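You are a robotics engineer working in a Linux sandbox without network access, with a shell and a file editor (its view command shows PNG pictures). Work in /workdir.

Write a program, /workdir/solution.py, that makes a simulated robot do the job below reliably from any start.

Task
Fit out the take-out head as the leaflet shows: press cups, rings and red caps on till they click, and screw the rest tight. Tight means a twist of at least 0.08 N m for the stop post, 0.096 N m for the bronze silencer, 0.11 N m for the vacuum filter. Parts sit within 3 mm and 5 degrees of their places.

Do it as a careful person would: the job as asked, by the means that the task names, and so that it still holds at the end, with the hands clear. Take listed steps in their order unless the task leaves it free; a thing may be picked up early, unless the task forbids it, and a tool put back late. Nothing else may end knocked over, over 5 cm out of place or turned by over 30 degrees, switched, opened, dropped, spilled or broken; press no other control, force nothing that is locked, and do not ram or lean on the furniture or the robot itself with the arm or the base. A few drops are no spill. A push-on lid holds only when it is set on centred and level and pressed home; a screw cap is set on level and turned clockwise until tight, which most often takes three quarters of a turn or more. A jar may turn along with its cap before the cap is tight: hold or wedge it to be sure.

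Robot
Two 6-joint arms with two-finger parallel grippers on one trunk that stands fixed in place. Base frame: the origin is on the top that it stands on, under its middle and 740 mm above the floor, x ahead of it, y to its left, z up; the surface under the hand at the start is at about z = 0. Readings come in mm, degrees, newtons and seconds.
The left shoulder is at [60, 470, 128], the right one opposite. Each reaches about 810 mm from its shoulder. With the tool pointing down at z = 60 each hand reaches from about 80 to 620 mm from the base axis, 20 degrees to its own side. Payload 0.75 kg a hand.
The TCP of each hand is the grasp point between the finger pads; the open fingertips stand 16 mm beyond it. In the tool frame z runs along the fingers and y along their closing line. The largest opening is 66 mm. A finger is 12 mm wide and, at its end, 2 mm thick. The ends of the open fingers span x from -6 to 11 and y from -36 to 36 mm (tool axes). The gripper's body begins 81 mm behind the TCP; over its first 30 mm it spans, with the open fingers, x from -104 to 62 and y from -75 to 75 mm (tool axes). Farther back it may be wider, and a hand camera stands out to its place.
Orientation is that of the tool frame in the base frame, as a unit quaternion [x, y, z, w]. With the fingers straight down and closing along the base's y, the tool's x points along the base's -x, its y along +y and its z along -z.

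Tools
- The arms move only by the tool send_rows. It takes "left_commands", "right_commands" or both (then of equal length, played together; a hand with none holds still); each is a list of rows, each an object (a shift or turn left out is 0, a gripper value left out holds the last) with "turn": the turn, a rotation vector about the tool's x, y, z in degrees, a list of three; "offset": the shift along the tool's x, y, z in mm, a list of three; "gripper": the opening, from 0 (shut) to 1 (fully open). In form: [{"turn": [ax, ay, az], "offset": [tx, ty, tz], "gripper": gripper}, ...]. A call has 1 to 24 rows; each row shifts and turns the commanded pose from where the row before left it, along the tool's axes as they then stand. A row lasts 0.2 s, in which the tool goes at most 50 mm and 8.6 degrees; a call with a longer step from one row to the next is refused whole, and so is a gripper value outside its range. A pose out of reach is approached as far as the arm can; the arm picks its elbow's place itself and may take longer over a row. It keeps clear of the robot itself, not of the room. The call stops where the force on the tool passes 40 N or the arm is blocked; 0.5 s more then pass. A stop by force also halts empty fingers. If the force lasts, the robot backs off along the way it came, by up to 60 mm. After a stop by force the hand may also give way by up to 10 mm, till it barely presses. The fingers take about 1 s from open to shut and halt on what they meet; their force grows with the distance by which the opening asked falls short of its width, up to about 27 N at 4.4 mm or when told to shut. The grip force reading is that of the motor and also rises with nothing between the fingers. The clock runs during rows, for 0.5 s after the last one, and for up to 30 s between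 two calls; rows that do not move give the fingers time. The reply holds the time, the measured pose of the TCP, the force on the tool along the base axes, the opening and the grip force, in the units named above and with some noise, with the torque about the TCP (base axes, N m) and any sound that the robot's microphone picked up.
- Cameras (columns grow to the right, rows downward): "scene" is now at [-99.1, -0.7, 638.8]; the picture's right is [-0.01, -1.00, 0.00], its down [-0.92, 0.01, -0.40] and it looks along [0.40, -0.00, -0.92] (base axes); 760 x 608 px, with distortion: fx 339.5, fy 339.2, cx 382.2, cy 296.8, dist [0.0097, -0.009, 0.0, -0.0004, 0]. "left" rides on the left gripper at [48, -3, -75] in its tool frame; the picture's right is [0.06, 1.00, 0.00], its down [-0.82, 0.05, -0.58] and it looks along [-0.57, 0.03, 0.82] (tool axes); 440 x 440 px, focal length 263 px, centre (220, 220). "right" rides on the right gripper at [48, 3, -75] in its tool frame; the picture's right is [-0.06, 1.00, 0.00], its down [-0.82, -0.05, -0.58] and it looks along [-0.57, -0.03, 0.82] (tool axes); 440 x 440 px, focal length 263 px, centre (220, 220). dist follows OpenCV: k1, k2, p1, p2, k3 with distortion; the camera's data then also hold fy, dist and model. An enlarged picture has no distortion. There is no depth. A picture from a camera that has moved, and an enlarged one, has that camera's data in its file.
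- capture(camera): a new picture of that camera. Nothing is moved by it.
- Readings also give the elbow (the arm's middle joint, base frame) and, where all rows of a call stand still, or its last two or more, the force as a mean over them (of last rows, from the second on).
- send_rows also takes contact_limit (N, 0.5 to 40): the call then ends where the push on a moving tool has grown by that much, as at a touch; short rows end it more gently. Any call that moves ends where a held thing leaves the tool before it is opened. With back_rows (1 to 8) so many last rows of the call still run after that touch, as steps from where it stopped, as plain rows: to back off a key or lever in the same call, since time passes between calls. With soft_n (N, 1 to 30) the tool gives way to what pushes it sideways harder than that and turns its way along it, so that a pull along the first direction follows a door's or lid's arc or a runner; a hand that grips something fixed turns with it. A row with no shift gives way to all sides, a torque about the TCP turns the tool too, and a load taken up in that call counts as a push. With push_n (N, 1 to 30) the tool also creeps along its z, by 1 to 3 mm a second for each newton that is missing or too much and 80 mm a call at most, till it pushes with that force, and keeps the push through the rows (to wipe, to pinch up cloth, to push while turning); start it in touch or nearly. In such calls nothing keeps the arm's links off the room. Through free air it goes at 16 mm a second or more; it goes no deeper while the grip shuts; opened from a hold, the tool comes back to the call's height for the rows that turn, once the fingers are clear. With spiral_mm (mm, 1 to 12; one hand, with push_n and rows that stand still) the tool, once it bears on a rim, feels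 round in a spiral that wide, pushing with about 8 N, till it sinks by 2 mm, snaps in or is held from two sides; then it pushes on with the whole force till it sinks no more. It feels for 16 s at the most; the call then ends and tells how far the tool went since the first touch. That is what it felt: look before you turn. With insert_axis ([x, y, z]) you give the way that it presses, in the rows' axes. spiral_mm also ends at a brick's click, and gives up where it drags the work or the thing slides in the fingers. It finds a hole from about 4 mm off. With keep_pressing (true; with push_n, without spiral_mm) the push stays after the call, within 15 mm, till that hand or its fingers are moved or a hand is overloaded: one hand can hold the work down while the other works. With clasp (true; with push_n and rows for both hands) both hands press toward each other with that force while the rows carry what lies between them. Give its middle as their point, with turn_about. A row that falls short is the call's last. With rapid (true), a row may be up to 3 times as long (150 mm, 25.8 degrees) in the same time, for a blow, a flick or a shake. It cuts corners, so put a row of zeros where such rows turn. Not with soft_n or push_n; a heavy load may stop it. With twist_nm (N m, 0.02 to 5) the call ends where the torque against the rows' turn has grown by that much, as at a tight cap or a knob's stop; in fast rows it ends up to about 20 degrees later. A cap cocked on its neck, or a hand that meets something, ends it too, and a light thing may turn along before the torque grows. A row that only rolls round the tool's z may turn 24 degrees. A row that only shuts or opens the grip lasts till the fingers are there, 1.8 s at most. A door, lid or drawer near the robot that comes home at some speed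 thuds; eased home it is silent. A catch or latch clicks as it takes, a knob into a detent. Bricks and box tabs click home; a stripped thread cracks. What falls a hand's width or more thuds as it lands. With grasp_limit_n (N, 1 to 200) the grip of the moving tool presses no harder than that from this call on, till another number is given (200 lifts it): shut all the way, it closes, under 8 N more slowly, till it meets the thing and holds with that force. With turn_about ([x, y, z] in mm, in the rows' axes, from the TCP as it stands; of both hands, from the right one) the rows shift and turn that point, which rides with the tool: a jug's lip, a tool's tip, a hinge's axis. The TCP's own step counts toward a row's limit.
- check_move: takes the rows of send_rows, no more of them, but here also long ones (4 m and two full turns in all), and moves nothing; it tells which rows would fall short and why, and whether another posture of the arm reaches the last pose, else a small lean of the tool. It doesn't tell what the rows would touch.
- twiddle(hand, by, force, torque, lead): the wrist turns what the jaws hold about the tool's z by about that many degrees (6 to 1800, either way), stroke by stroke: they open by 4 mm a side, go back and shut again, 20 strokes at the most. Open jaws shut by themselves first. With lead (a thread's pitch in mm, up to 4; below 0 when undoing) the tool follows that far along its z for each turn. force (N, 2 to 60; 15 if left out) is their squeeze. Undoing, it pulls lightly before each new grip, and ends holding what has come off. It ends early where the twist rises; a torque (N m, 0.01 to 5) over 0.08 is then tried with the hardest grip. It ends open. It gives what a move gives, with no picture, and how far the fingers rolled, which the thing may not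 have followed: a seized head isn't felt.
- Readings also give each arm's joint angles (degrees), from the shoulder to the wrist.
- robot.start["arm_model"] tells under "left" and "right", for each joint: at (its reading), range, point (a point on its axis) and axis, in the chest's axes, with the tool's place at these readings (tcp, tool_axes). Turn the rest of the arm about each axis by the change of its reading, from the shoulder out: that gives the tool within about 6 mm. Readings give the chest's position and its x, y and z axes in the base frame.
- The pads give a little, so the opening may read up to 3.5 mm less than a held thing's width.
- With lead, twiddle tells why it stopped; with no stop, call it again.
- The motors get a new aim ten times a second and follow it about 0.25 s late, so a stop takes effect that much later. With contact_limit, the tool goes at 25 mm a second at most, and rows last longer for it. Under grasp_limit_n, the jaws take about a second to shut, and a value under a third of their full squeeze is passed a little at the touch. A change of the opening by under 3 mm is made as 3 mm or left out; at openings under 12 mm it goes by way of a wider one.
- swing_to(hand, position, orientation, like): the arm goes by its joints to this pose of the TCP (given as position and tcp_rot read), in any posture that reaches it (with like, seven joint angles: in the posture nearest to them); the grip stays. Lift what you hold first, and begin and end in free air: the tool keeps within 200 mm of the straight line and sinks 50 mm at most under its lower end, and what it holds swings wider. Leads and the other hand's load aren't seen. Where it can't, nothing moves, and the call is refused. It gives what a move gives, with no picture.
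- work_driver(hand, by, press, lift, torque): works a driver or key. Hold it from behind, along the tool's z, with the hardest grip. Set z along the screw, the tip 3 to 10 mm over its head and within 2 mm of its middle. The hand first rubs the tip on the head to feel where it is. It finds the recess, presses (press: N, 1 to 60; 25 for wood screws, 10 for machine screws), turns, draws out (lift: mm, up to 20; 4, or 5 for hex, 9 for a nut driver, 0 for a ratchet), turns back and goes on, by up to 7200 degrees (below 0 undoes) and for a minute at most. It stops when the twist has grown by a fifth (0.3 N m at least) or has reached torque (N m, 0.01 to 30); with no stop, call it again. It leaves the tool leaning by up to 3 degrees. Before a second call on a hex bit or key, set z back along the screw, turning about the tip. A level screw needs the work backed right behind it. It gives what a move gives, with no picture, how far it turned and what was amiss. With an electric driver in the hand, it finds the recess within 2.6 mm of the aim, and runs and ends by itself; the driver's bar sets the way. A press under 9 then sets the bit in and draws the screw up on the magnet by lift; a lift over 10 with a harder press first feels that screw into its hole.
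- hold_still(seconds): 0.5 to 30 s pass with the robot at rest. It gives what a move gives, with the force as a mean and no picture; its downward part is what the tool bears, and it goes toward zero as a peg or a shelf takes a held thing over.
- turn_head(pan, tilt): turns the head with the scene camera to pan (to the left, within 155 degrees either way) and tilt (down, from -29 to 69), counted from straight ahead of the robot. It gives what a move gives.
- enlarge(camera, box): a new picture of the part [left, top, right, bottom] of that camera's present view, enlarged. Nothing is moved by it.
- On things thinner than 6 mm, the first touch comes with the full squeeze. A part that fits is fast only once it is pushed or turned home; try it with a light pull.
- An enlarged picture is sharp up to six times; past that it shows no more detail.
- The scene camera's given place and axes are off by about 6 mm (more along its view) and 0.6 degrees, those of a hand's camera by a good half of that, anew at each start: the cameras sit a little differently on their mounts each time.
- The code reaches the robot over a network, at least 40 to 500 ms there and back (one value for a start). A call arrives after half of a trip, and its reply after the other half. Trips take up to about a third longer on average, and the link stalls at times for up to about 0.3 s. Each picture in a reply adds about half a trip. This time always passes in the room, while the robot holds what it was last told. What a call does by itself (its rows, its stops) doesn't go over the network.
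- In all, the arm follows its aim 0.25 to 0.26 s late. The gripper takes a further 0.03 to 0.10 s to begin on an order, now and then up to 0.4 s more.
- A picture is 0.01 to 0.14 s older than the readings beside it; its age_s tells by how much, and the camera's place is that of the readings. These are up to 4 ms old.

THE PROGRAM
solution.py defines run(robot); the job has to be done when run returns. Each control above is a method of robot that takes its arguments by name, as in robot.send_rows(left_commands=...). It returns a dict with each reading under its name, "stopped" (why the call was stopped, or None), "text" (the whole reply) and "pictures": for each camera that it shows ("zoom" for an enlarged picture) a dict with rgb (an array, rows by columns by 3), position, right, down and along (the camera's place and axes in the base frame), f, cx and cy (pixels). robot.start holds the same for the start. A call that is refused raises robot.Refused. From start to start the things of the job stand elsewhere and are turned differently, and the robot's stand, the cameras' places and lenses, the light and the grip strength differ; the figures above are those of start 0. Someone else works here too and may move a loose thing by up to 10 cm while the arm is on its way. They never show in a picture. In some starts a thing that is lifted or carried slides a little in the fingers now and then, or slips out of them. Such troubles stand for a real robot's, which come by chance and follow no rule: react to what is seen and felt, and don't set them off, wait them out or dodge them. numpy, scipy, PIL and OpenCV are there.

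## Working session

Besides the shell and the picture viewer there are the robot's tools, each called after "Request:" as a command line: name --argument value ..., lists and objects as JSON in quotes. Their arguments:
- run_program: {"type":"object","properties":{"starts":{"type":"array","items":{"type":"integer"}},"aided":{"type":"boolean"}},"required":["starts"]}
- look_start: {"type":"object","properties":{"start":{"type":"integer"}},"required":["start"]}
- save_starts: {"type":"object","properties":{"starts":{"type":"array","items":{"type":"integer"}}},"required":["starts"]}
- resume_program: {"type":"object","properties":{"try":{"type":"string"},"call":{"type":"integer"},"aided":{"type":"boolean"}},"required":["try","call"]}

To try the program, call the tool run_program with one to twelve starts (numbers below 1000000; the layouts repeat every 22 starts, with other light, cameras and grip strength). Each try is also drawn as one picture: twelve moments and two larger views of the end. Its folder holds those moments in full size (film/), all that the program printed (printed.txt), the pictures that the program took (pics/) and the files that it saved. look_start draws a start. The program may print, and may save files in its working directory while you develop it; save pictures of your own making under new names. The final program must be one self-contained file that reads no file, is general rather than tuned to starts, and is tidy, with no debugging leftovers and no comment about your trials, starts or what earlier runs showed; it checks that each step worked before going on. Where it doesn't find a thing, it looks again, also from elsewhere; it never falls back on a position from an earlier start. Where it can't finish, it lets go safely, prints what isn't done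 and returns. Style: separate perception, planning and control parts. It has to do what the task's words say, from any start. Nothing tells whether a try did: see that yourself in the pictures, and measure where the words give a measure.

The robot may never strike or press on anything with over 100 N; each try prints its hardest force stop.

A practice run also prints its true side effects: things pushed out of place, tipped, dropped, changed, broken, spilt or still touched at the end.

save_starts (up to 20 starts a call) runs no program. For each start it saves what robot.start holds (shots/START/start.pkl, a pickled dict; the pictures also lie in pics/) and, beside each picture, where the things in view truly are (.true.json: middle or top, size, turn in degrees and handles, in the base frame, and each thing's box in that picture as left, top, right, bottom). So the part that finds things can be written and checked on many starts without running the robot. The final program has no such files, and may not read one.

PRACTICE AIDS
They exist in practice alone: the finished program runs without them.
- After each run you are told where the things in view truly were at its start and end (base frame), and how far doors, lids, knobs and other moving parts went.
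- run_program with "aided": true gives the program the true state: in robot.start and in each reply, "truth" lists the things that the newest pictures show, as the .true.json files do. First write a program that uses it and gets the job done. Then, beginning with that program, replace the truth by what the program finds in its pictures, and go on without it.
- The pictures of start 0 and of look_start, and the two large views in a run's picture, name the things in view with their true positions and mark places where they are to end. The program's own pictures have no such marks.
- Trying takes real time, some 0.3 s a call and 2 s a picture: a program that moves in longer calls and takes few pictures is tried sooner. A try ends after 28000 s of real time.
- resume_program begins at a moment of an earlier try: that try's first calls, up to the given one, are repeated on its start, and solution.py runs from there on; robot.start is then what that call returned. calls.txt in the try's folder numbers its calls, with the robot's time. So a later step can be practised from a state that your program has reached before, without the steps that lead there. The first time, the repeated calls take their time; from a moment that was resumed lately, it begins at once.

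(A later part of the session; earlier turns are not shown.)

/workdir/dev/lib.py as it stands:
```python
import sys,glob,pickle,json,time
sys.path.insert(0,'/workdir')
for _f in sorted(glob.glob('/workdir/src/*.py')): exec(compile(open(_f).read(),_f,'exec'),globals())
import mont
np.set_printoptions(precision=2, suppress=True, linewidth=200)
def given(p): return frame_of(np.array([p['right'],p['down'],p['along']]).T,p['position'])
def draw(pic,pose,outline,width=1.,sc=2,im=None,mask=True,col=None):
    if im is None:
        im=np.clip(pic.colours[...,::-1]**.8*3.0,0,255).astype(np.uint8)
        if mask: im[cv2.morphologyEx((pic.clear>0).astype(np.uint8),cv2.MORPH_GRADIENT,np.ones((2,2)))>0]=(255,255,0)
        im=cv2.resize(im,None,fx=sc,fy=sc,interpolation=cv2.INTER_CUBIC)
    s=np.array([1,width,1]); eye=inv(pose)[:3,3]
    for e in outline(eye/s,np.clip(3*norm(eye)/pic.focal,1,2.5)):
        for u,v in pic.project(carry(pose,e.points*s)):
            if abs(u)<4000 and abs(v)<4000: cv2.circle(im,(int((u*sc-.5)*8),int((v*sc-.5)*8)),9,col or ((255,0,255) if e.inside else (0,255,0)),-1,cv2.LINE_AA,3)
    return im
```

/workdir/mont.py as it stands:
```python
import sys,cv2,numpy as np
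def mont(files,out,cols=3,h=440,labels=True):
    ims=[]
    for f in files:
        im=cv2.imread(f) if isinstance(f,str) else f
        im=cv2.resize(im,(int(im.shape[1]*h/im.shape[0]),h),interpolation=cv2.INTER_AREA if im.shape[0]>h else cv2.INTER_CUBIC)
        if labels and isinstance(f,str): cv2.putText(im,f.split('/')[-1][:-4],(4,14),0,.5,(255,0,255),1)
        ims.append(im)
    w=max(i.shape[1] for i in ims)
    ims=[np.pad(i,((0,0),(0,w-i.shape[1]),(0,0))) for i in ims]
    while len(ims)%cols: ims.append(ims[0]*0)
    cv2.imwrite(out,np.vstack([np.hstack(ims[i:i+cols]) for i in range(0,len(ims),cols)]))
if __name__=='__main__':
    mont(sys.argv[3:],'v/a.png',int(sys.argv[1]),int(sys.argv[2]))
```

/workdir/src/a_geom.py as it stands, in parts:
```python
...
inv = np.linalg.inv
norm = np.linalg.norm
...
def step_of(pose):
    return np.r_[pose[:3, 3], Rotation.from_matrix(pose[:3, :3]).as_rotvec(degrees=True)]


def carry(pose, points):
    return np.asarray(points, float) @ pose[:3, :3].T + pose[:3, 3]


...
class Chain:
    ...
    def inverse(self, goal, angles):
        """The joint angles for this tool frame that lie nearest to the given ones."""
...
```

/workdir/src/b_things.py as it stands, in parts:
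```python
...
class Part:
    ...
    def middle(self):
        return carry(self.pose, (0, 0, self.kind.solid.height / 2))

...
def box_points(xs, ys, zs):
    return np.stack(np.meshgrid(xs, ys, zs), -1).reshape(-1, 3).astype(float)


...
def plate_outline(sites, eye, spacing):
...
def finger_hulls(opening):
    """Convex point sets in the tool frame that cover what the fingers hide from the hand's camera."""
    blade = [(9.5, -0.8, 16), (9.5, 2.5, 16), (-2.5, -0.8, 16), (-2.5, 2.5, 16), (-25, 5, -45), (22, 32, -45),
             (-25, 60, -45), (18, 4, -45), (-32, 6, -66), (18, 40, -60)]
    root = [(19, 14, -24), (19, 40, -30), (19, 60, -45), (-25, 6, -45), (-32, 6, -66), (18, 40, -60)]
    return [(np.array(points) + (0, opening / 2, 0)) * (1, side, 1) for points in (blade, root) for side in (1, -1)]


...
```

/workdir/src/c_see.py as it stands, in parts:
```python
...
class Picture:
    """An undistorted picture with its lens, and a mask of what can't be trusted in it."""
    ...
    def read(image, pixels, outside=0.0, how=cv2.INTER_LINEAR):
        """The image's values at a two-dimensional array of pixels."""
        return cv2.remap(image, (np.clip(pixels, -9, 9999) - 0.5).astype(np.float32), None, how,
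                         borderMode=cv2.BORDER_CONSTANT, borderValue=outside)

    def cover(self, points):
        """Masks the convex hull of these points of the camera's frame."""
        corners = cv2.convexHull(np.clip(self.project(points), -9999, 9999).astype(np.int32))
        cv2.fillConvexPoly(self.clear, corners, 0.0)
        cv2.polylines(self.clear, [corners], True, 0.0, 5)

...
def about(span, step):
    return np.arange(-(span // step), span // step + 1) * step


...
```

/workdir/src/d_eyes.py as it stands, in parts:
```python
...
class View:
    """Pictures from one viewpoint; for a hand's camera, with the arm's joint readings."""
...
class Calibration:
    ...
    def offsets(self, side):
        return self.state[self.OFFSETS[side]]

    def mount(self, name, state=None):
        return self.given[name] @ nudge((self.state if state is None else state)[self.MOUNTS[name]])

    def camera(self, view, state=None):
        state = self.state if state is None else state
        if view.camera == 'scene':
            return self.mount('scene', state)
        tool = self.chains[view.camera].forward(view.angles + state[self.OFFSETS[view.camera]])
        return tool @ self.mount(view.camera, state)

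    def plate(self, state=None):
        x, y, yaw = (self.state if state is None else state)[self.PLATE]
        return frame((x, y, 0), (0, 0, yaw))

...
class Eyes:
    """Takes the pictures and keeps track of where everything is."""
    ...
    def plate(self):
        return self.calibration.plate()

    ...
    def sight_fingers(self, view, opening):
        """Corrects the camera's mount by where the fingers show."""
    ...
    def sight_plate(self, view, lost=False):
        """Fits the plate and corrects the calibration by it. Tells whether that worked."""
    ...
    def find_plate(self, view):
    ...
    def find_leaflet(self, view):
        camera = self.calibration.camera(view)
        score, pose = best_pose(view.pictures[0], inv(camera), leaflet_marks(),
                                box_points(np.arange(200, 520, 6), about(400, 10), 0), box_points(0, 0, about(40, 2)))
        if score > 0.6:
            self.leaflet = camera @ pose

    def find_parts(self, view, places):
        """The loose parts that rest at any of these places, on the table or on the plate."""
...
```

View /workdir/v/a.png

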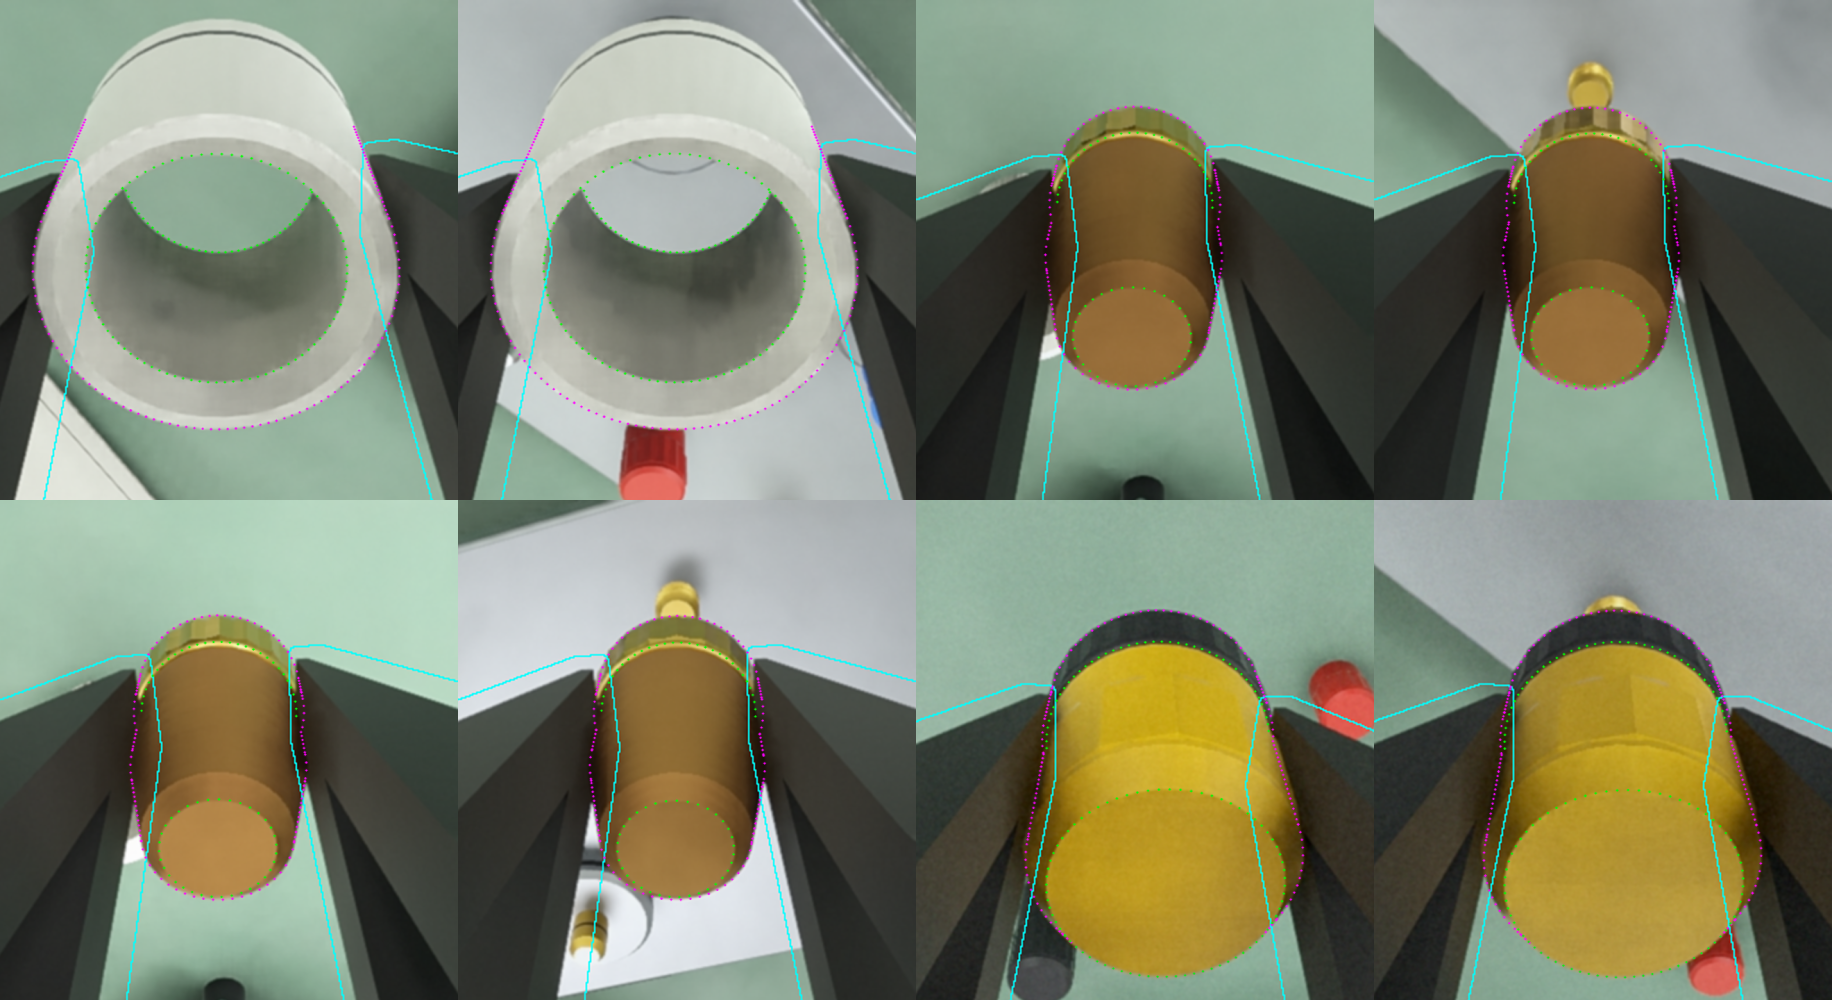

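```bash
cd /workdir; cat > dev/a16.py <<'EOF'
exec(open('/workdir/dev/lib.py').read())
class Rb: start=pickle.load(open('shots/2/start.pkl','rb'))
E=Eyes(Rb); C=E.calibration
L=[e for e in pickle.load(open('runs/006_start2/log.pkl','rb')) if e[0]=='pic']
p=Rb.start['pictures']['scene']; t=time.time()
v=View('scene',[Picture(p),Picture(L[1][4])]); E.find_plate(v); print('scene plate',C.state[30:],time.time()-t)
ims=[]
for tag in [s+str(k) for s in SIDES for k in (7,0,8,4,6,1,2,3,5)]:
    P=[e for e in L if e[2]==tag]; side=P[0][1]; ch=C.chains[side]; r=P[0][5]
    q=ch.inverse(given(P[-1][4])@inv(C.given[side]),np.array(r[side+'_joint angles'])[ch.JOINTS])
    v=View(side,[Picture(e[4]) for e in (P[0],P[1])],q); w=r[side+'_grip_width']; t=time.time()
    if tag[-1]=='7': E.sight_fingers(View(side,[Picture(e[4]) for e in P],q),w); print('mount',C.state[C.MOUNTS[side]],C.pending[-1][1].support)
    for h in finger_hulls(w): v.cover(carry(inv(C.mount(side)),h))
    before=inv(C.plate())@C.camera(v); ok=E.sight_plate(v,tag[-1]=='7'); after=inv(C.plate())@C.camera(v); f=C.pending[-1][1]
    site=carry(before,(-48,0,100)); 
    print(tag,ok,'sup %.2f len %.0f'%(f.support,f.length),'innov',step_of(inv(before)@after),'resid',step_of(f.pose@after),'dq',C.offsets(side),'%.1fs'%(time.time()-t))
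    ims.append(draw(v.pictures[0],inv(after),lambda e,s:plate_outline(E.sites,e,s)))
print(C.state); print(np.sqrt(np.diag(C.spread)))
mont.mont(ims[:4]+ims[9:13],'v/a.png',4,500)
EOF
python dev/a16.py
cat > dev/a17.py <<'EOF'
exec(open('/workdir/dev/lib.py').read())
for s in range(24):
    class Rb: start=pickle.load(open(f'shots/{s}/start.pkl','rb'))
    E=Eyes(Rb); C=E.calibration; p=dict(Rb.start['pictures']['scene']); K=np.array([[p['f'],0,p['cx']-.5],[0,p['fy'],p['cy']-.5],[0,0,1]]); K2=K.copy(); K2[1,1]=p['f']
    p['rgb']=cv2.undistort(p['rgb'],K,p['dist'],None,K2); v=View('scene',[Picture(p)]); T=json.load(open(f'shots/{s}/pics/000_scene.true.json'))['things']; t=time.time()
    try: E.find_plate(v)
    except Mishap as e: print(s,e); continue
    E.find_leaflet(v); parts=E.find_parts(v,box_points(np.arange(-90, 600, 6), about(620, 6), 0))
    tp=[x for x in T if 'plate' in x['name']][0]; tl=[x for x in T if 'leaf' in x['name']]
    out='%d plate %s sup %.2f'%(s,C.state[30:]-[*tp['centre'][:2],tp['yaw']+90],C.pending[-1][1].support)
    if E.leaflet is None: out+=' NO LEAFLET'
    else: out+=' leaf %s'%(np.r_[carry(E.leaflet,(97,0,0))[:2],step_of(E.leaflet)[5]]-([*tl[0]['centre'][:2],tl[0]['yaw']+90] if tl else 0)).round()
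    used=set(); miss=[]
    for x in T:
        c=[q for q in parts if q.kind.name==x['name'] and norm(q.middle[:2]-x['centre'][:2])<22]
        if c: used.add(id(c[0])); miss+=[] if c[0].upright else ['LY '+x['name']]
        elif x is not tp and 'leaf' not in x['name']: miss.append(x['name'])
    print(out,'n',len(parts),'miss',miss,'extra',[(q.kind.name,q.middle.round(),q.upright,round(q.quality,2)) for q in parts if id(q) not in used],'%.1fs'%(time.time()-t))
EOF
python dev/a17.py
```

```text
scene plate [170.58   4.63  11.77] 0.4043612480163574
mount [-1.93 -2.31 -3.17  0.01  0.05  0.1 ] 0.9868421052631579
left7 True sup 1.00 len 363 innov [-6.01 -4.46  4.12 -1.88 -0.41  1.65] resid [-0.   -0.02 -0.01 -0.    0.   -0.  ] dq [ 0.88  0.85 -0.48 -1.95 -0.25 -0.87] 0.4s
left0 True sup 0.98 len 222 innov [ 0.46  0.32  0.46  0.05  0.08 -0.03] resid [ 0.4   0.25  0.11  0.11 -0.14 -0.04] dq [ 1.31  0.35  0.3  -1.79 -0.46 -0.08] 0.1s
left8 True sup 0.99 len 273 innov [-0.01 -0.15 -0.18  0.15  0.04  0.  ] resid [-0.09  0.5   0.01  0.08 -0.02  0.05] dq [ 1.13  0.46  0.14 -1.76 -0.67 -0.49] 0.2s
left4 True sup 0.95 len 393 innov [-0.02  0.79  0.4   0.21  0.05  0.05] resid [ 0.2  -0.03 -0.22 -0.01 -0.11 -0.01] dq [ 1.05  0.52  0.04 -1.89 -0.57 -0.55] 0.2s
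left6 True sup 0.89 len 353 innov [ 0.91 -0.57 -0.07 -0.02  0.39  0.21] resid [-0.25  0.08 -0.58  0.02 -0.   -0.29] dq [ 0.82  0.22  0.41 -1.7  -0.77 -0.88] 0.2s
left1 True sup 0.97 len 278 innov [-0.06 -0.15 -0.12 -0.04  0.02 -0.  ] resid [-0.02  0.31  0.15  0.14 -0.04  0.03] dq [ 0.87  0.21  0.43 -1.73 -0.79 -0.81] 0.2s
left2 True sup 0.97 len 221 innov [-0.11 -0.16 -0.06 -0.06  0.03  0.02] resid [ 0.61  0.74  0.33  0.31 -0.2  -0.08] dq [ 0.91  0.21  0.43 -1.77 -0.81 -0.77] 0.2s
left3 True sup 0.95 len 193 innov [-0.1   0.03 -0.07 -0.04  0.01  0.  ] resid [ 0.2   0.26  0.21  0.26 -0.06  0.03] dq [ 0.88  0.16  0.48 -1.78 -0.8  -0.78] 0.2s
left5 True sup 0.90 len 360 innov [-0.31  0.2   0.06 -0.01  0.04  0.07] resid [ 0.52 -0.36 -0.07 -0.   -0.09 -0.12] dq [ 0.91  0.17  0.45 -1.82 -0.83 -0.8 ] 0.2s
mount [ 2.36  1.9  -1.53  0.06  0.07 -0.04] 1.0
right7 True sup 1.00 len 396 innov [-6.84  6.41  2.85  2.67  1.28 -3.98] resid [ 0.04 -0.04 -0.02 -0.01 -0.01 -0.  ] dq [-1.14  0.11  0.03  2.16  1.82 -4.36] 0.7s
right0 True sup 0.99 len 223 innov [-0.35 -0.9  -0.27 -0.16  0.03 -0.14] resid [-0.3  -0.23 -0.04 -0.12  0.09  0.08] dq [-0.93 -0.1   0.35  1.83  1.56 -4.26] 0.2s
right8 True sup 0.99 len 256 innov [-0.08 -0.21 -0.35  0.09  0.08 -0.01] resid [ 0.12  0.01  0.15 -0.02 -0.05  0.06] dq [-1.1   0.06  0.09  1.73  1.5  -4.73] 0.3s
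right4 True sup 0.98 len 406 innov [-0.87  0.62  0.37  0.14  0.18  0.13] resid [ 0.2  -0.08 -0.13 -0.   -0.01 -0.01] dq [-1.21  0.28 -0.22  1.8   1.75 -4.81] 0.3s
right6 True sup 0.82 len 248 innov [ 0.82  0.58  1.33 -0.16  0.51  0.16] resid [ 0.11  0.15  0.6   0.29 -0.17 -0.  ] dq [-1.2   0.62 -0.79  1.66  2.16 -4.75] 0.3s
right1 True sup 0.97 len 204 innov [ 0.24 -0.24 -0.25 -0.04 -0.01  0.01] resid [-0.25  0.06  0.07  0.    0.   -0.06] dq [-1.1   0.55 -0.7   1.63  2.1  -4.6 ] 0.3s
right2 True sup 1.00 len 245 innov [-0.16 -0.07 -0.07 -0.02  0.01  0.  ] resid [ 0.47  0.07  0.23  0.02  0.01 -0.02] dq [-1.09  0.52 -0.67  1.61  2.09 -4.56] 0.3s
right3 True sup 0.98 len 191 innov [ 0.05 -0.08 -0.2  -0.02  0.02  0.02] resid [-0.11  0.23  0.38  0.13 -0.04 -0.08] dq [-1.05  0.46 -0.6   1.58  2.05 -4.49] 0.3s
right5 True sup 0.93 len 350 innov [-0.16 -0.28 -0.16  0.    0.05  0.06] resid [ 0.09  0.7   0.12  0.02 -0.06 -0.03] dq [-1.04  0.44 -0.54  1.6   2.06 -4.45] 0.3s
[  0.98   0.14   0.49  -1.82  -0.83  -0.81  -1.04   0.44  -0.54   1.6    2.06  -4.45  -2.22  -2.51  -2.35   0.04   0.5    0.22   1.36   1.85  -1.49   0.17   0.36  -0.04  -3.68   0.65 -13.11  -0.6
  -0.22  -0.14 167.74   9.43  11.98]
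[0.05 0.06 0.07 0.04 0.04 0.13 0.05 0.06 0.07 0.04 0.05 0.13 0.18 0.13 0.17 0.04 0.08 0.09 0.17 0.14 0.18 0.04 0.07 0.09 1.16 1.39 0.45 0.12 0.11 0.08 0.38 0.24 0.05]
0 plate [ 1.25 -1.03 -0.58] sup 0.98 leaf [ 4. -2.  0.] n 19 miss [] extra [('centring ring', array([ -5., 602.,  20.]), np.False_, np.float64(0.77)), ('centring ring', array([499., 605.,  19.]), np.False_, np.float64(0.73)), ('centring ring', array([ 152., -120.,   52.]), np.False_, np.float64(0.63)), ('centring ring', array([186., 104.,  52.]), np.False_, np.float64(0.58)), ('stop post', array([433., 600.,  10.]), np.False_, np.float64(0.59))] 2.3s
1 plate [ 6.31  2.4  -0.24] sup 0.99 leaf [ 7.  7. -1.] n 16 miss ['vacuum filter'] extra [('centring ring', array([-66., 610.,  20.]), np.False_, np.float64(0.72)), ('centring ring', array([509., 602.,  20.]), np.False_, np.float64(0.65)), ('bronze silencer', array([326., 183.,  11.]), np.False_, np.float64(0.67))] 1.9s
2 plate [11.86  2.86 -0.45] sup 1.00 leaf [488.  40.  -6.] n 18 miss ['vacuum filter', 'insulating tape'] extra [('centring ring', array([-104., -554.,   20.]), np.False_, np.float64(0.83)), ('centring ring', array([180., 129.,  52.]), np.False_, np.float64(0.69)), ('stop post', array([49., 20.,  9.]), np.False_, np.float64(0.69)), ('bronze silencer', array([ 89., 330.,  10.]), np.False_, np.float64(0.62)), ('stop post', array([ 611., -625.,   21.]), np.False_, np.float64(0.57))] 2.0s
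3 plate [0.46 8.84 0.54] sup 0.88 leaf [ 441. -107.   -4.] n 17 miss ['stop post', 'vacuum filter', 'insulating tape'] extra [('centring ring', array([153.,  50.,  51.]), np.False_, np.float64(0.79)), ('centring ring', array([ -9., 617.,  19.]), np.False_, np.float64(0.78)), ('centring ring', array([509., 617.,  20.]), np.False_, np.float64(0.6)), ('stop post', array([531., 324.,  10.]), np.False_, np.float64(0.58)), ('stop post', array([613., 322.,  21.]), np.False_, np.float64(0.57))] 1.8s
4 plate [-4.74  1.94  0.73] sup 0.98 leaf [ 1.  7. -0.] n 19 miss ['stop post', 'LY vacuum filter'] extra [('centring ring', array([165.,  78.,  52.]), np.False_, np.float64(0.78)), ('centring ring', array([-17., 607.,  19.]), np.False_, np.float64(0.75)), ('centring ring', array([488., 612.,  20.]), np.False_, np.float64(0.69)), ('centring ring', array([341., 611.,  19.]), np.False_, np.float64(0.63)), ('centring ring', array([ 574., -561.,   19.]), np.False_, np.float64(0.59)), ('stop post', array([426., 607.,  10.]), np.False_, np.float64(0.56))] 2.2s
5 plate [-0.15  0.18 -0.12] sup 0.99 leaf [5. 3. 1.] n 17 miss ['LY vacuum filter'] extra [('centring ring', array([ -99., -568.,   20.]), np.False_, np.float64(0.97)), ('centring ring', array([ 161., -130.,   52.]), np.False_, np.float64(0.78)), ('centring ring', array([257.,  74.,  52.]), np.False_, np.float64(0.56))] 2.0s
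6 plate [-5.6  -7.03 -0.45] sup 1.00 leaf [ -4. -12.   0.] n 17 miss ['LY centring ring', 'vacuum filter'] extra [('centring ring', array([ -8., 598.,  19.]), np.False_, np.float64(1.0)), ('centring ring', array([180.,  73.,  52.]), np.False_, np.float64(0.71)), ('centring ring', array([ 511., -524.,   20.]), np.False_, np.float64(0.64)), ('bronze silencer', array([ 90., 311.,  10.]), np.False_, np.float64(0.61))] 2.0s
7 plate [ 1.5  -2.62  0.36] sup 0.99 leaf [455. -57. -16.] n 15 miss ['LY vacuum filter', 'insulating tape'] extra [('centring ring', array([168., -99.,  52.]), np.False_, np.float64(0.78))] 1.9s
8 plate [-3.89  9.35  0.58] sup 0.99 leaf [393.   3.   2.] n 17 miss ['LY vacuum filter', 'insulating tape'] extra [('centring ring', array([181., -51.,  52.]), np.False_, np.float64(0.75)), ('centring ring', array([ 355., -601.,   20.]), np.False_, np.float64(0.56)), ('stop post', array([ 312., -589.,    9.]), np.False_, np.float64(0.58))] 2.1s
9 plate [-4.04 -6.97  0.43] sup 0.93 leaf [452. -74.  22.] n 17 miss ['insulating tape'] extra [('centring ring', array([-11., 602.,  20.]), np.False_, np.float64(0.77)), ('centring ring', array([489., 601.,  20.]), np.False_, np.float64(0.67)), ('stop post', array([428., 597.,  10.]), np.False_, np.float64(0.59))] 2.2s
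10 plate [ 4.12  9.39 -1.61] sup 0.94 leaf [6. 8. 0.] n 19 miss ['vacuum filter'] extra [('centring ring', array([  84., -563.,   20.]), np.False_, np.float64(0.82)), ('centring ring', array([103., 607.,  19.]), np.False_, np.float64(0.8)), ('centring ring', array([151.,  82.,  51.]), np.False_, np.float64(0.76)), ('centring ring', array([502., 623.,  20.]), np.False_, np.float64(0.6)), ('bronze silencer', array([ 94., 336.,  11.]), np.False_, np.float64(0.63)), ('stop post', array([453., 625.,  10.]), np.False_, np.float64(0.62))] 2.1s
11 plate [ 1.9  -7.72  0.06] sup 0.98 leaf [ 11. -11.  -0.] n 18 miss ['vacuum filter'] extra [('centring ring', array([ 541., -631.,   19.]), np.False_, np.float64(0.67)), ('centring ring', array([212.,  75.,  52.]), np.False_, np.float64(0.63)), ('centring ring', array([ 412., -589.,   19.]), np.False_, np.float64(0.6)), ('centring ring', array([ 199., -153.,   52.]), np.False_, np.float64(0.58)), ('bronze silencer', array([131., 343.,  10.]), np.False_, np.float64(0.61))] 2.1s
12 plate [ 2.34 10.11  0.54] sup 0.95 leaf [ 8. 14. -0.] n 16 miss ['stop post'] extra [('centring ring', array([  90., -573.,   20.]), np.False_, np.float64(0.82)), ('centring ring', array([146.,  45.,  51.]), np.False_, np.float64(0.78)), ('centring ring', array([ 76., 610.,  19.]), np.False_, np.float64(0.6))] 2.2s
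13 plate [ 1.92  1.4  -0.26] sup 0.95 leaf [ 4. -1. -1.] n 21 miss ['vacuum filter'] extra [('centring ring', array([-71., 608.,  19.]), np.False_, np.float64(0.94)), ('centring ring', array([124., -30.,  50.]), np.False_, np.float64(0.85)), ('centring ring', array([ -6., 607.,  19.]), np.False_, np.float64(0.75)), ('centring ring', array([507., 609.,  19.]), np.False_, np.float64(0.65)), ('centring ring', array([202.,  72.,  52.]), np.False_, np.float64(0.61)), ('centring ring', array([ 177., -152.,   52.]), np.False_, np.float64(0.6)), ('bronze silencer', array([114., 308.,  10.]), np.False_, np.float64(0.62)), ('stop post', array([551., 366.,  10.]), np.False_, np.float64(0.59))] 2.0s
14 plate [ 3.29 -1.83  1.09] sup 0.98 leaf [466.  50.  18.] n 16 miss ['stop post', 'insulating tape'] extra [('centring ring', array([ -88., -575.,   20.]), np.False_, np.float64(0.76)), ('centring ring', array([ -92., -386.,   20.]), np.False_, np.float64(0.73)), ('centring ring', array([191., 119.,  52.]), np.False_, np.float64(0.6))] 2.2s
15 plate [ 2.66  5.45 -0.51] sup 0.96 leaf [459.  -7.  20.] n 15 miss ['bronze silencer', 'vacuum filter', 'insulating tape'] extra [('centring ring', array([ 156., -110.,   52.]), np.False_, np.float64(0.71)), ('centring ring', array([ 488., -602.,   19.]), np.False_, np.float64(0.6)), ('bronze silencer', array([ 70., 317.,  11.]), np.False_, np.float64(0.65))] 2.1s
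16 plate [ 5.01  2.87 -0.89] sup 0.99 leaf [447.  23.   2.] n 19 miss ['insulating tape'] extra [('centring ring', array([  8., 613.,  19.]), np.False_, np.float64(0.77)), ('centring ring', array([152.,  79.,  52.]), np.False_, np.float64(0.74)), ('centring ring', array([ 149., -150.,   52.]), np.False_, np.float64(0.62)), ('centring ring', array([-89., 195.,  20.]), np.False_, np.float64(0.6)), ('centring ring', array([528., 610.,  20.]), np.False_, np.float64(0.58))] 1.9s
17 plate [-11.52   3.89   0.2 ] sup 0.98 leaf [460. -20. -18.] n 17 miss ['insulating tape'] extra [('centring ring', array([436., 186.,  20.]), np.False_, np.float64(0.78)), ('centring ring', array([131., 126.,  52.]), np.False_, np.float64(0.71)), ('centring ring', array([191., -95.,  52.]), np.False_, np.float64(0.59))] 1.9s
18 plate [ -4.21 -10.95  -0.84] sup 0.98 leaf [437. 103. -16.] n 17 miss ['vacuum filter', 'insulating tape'] extra [('centring ring', array([181.,  96.,  52.]), np.False_, np.float64(0.7)), ('centring ring', array([517., 632.,  20.]), np.False_, np.float64(0.65)), ('centring ring', array([ 205., -133.,   52.]), np.False_, np.float64(0.59)), ('bronze silencer', array([ 93., 325.,  10.]), np.False_, np.float64(0.63))] 1.9s
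19 plate [2.07 1.67 0.57] sup 0.78 leaf [468. 173.  14.] n 17 miss ['LY vacuum filter', 'insulating tape'] extra [('centring ring', array([427., -33.,  20.]), np.False_, np.float64(0.78)), ('centring ring', array([155., -59.,  51.]), np.False_, np.float64(0.78)), ('centring ring', array([-103., -568.,   20.]), np.False_, np.float64(0.73))] 1.9s
20 plate [ 3.35 -1.73  0.07] sup 0.95 leaf [7. 4. 1.] n 19 miss ['vacuum filter'] extra [('centring ring', array([-101., -569.,   20.]), np.False_, np.float64(0.78)), ('centring ring', array([492., 611.,  20.]), np.False_, np.float64(0.76)), ('centring ring', array([157., 108.,  52.]), np.False_, np.float64(0.75)), ('centring ring', array([ 503., -548.,   19.]), np.False_, np.float64(0.62)), ('bronze silencer', array([ 76., 259.,  10.]), np.False_, np.float64(0.6)), ('stop post', array([302., 605.,  11.]), np.False_, np.float64(0.59))] 2.0s
21 plate [ 7.08 -1.11  0.32] sup 0.98 leaf [11.  3.  1.] n 19 miss ['LY vacuum filter'] extra [('centring ring', array([ -98., -568.,   20.]), np.False_, np.float64(0.77)), ('centring ring', array([501., 610.,  20.]), np.False_, np.float64(0.68)), ('centring ring', array([351., 618.,  18.]), np.False_, np.float64(0.67)), ('centring ring', array([209.,  61.,  52.]), np.False_, np.float64(0.61)), ('stop post', array([594., 403.,  21.]), np.False_, np.float64(0.56))] 1.9s
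22 plate [-2.67  2.98 -0.69] sup 0.94 leaf [-2.  9. -0.] n 17 miss ['stop post', 'stop post', 'vacuum filter'] extra [('centring ring', array([ -9., 610.,  20.]), np.False_, np.float64(0.77)), ('centring ring', array([498., 613.,  20.]), np.False_, np.float64(0.76)), ('centring ring', array([ 147., -116.,   52.]), np.False_, np.float64(0.67)), ('centring ring', array([181., 108.,  52.]), np.False_, np.float64(0.6)), ('centring ring', array([348., 613.,  20.]), np.False_, np.float64(0.6)), ('bronze silencer', array([209., 347.,  11.]), np.False_, np.float64(0.6))] 1.9s
23 plate [ 12.69 -11.98  -0.23] sup 0.99 leaf [ 18. -14.  -1.] n 17 miss ['vacuum filter'] extra [('centring ring', array([ -89., -578.,   20.]), np.False_, np.float64(0.73)), ('centring ring', array([347., 590.,  18.]), np.False_, np.float64(0.64)), ('stop post', array([ 36., -39.,  10.]), np.False_, np.float64(0.71)), ('bronze silencer', array([330., 167.,  12.]), np.False_, np.float64(0.65))] 1.9s
```

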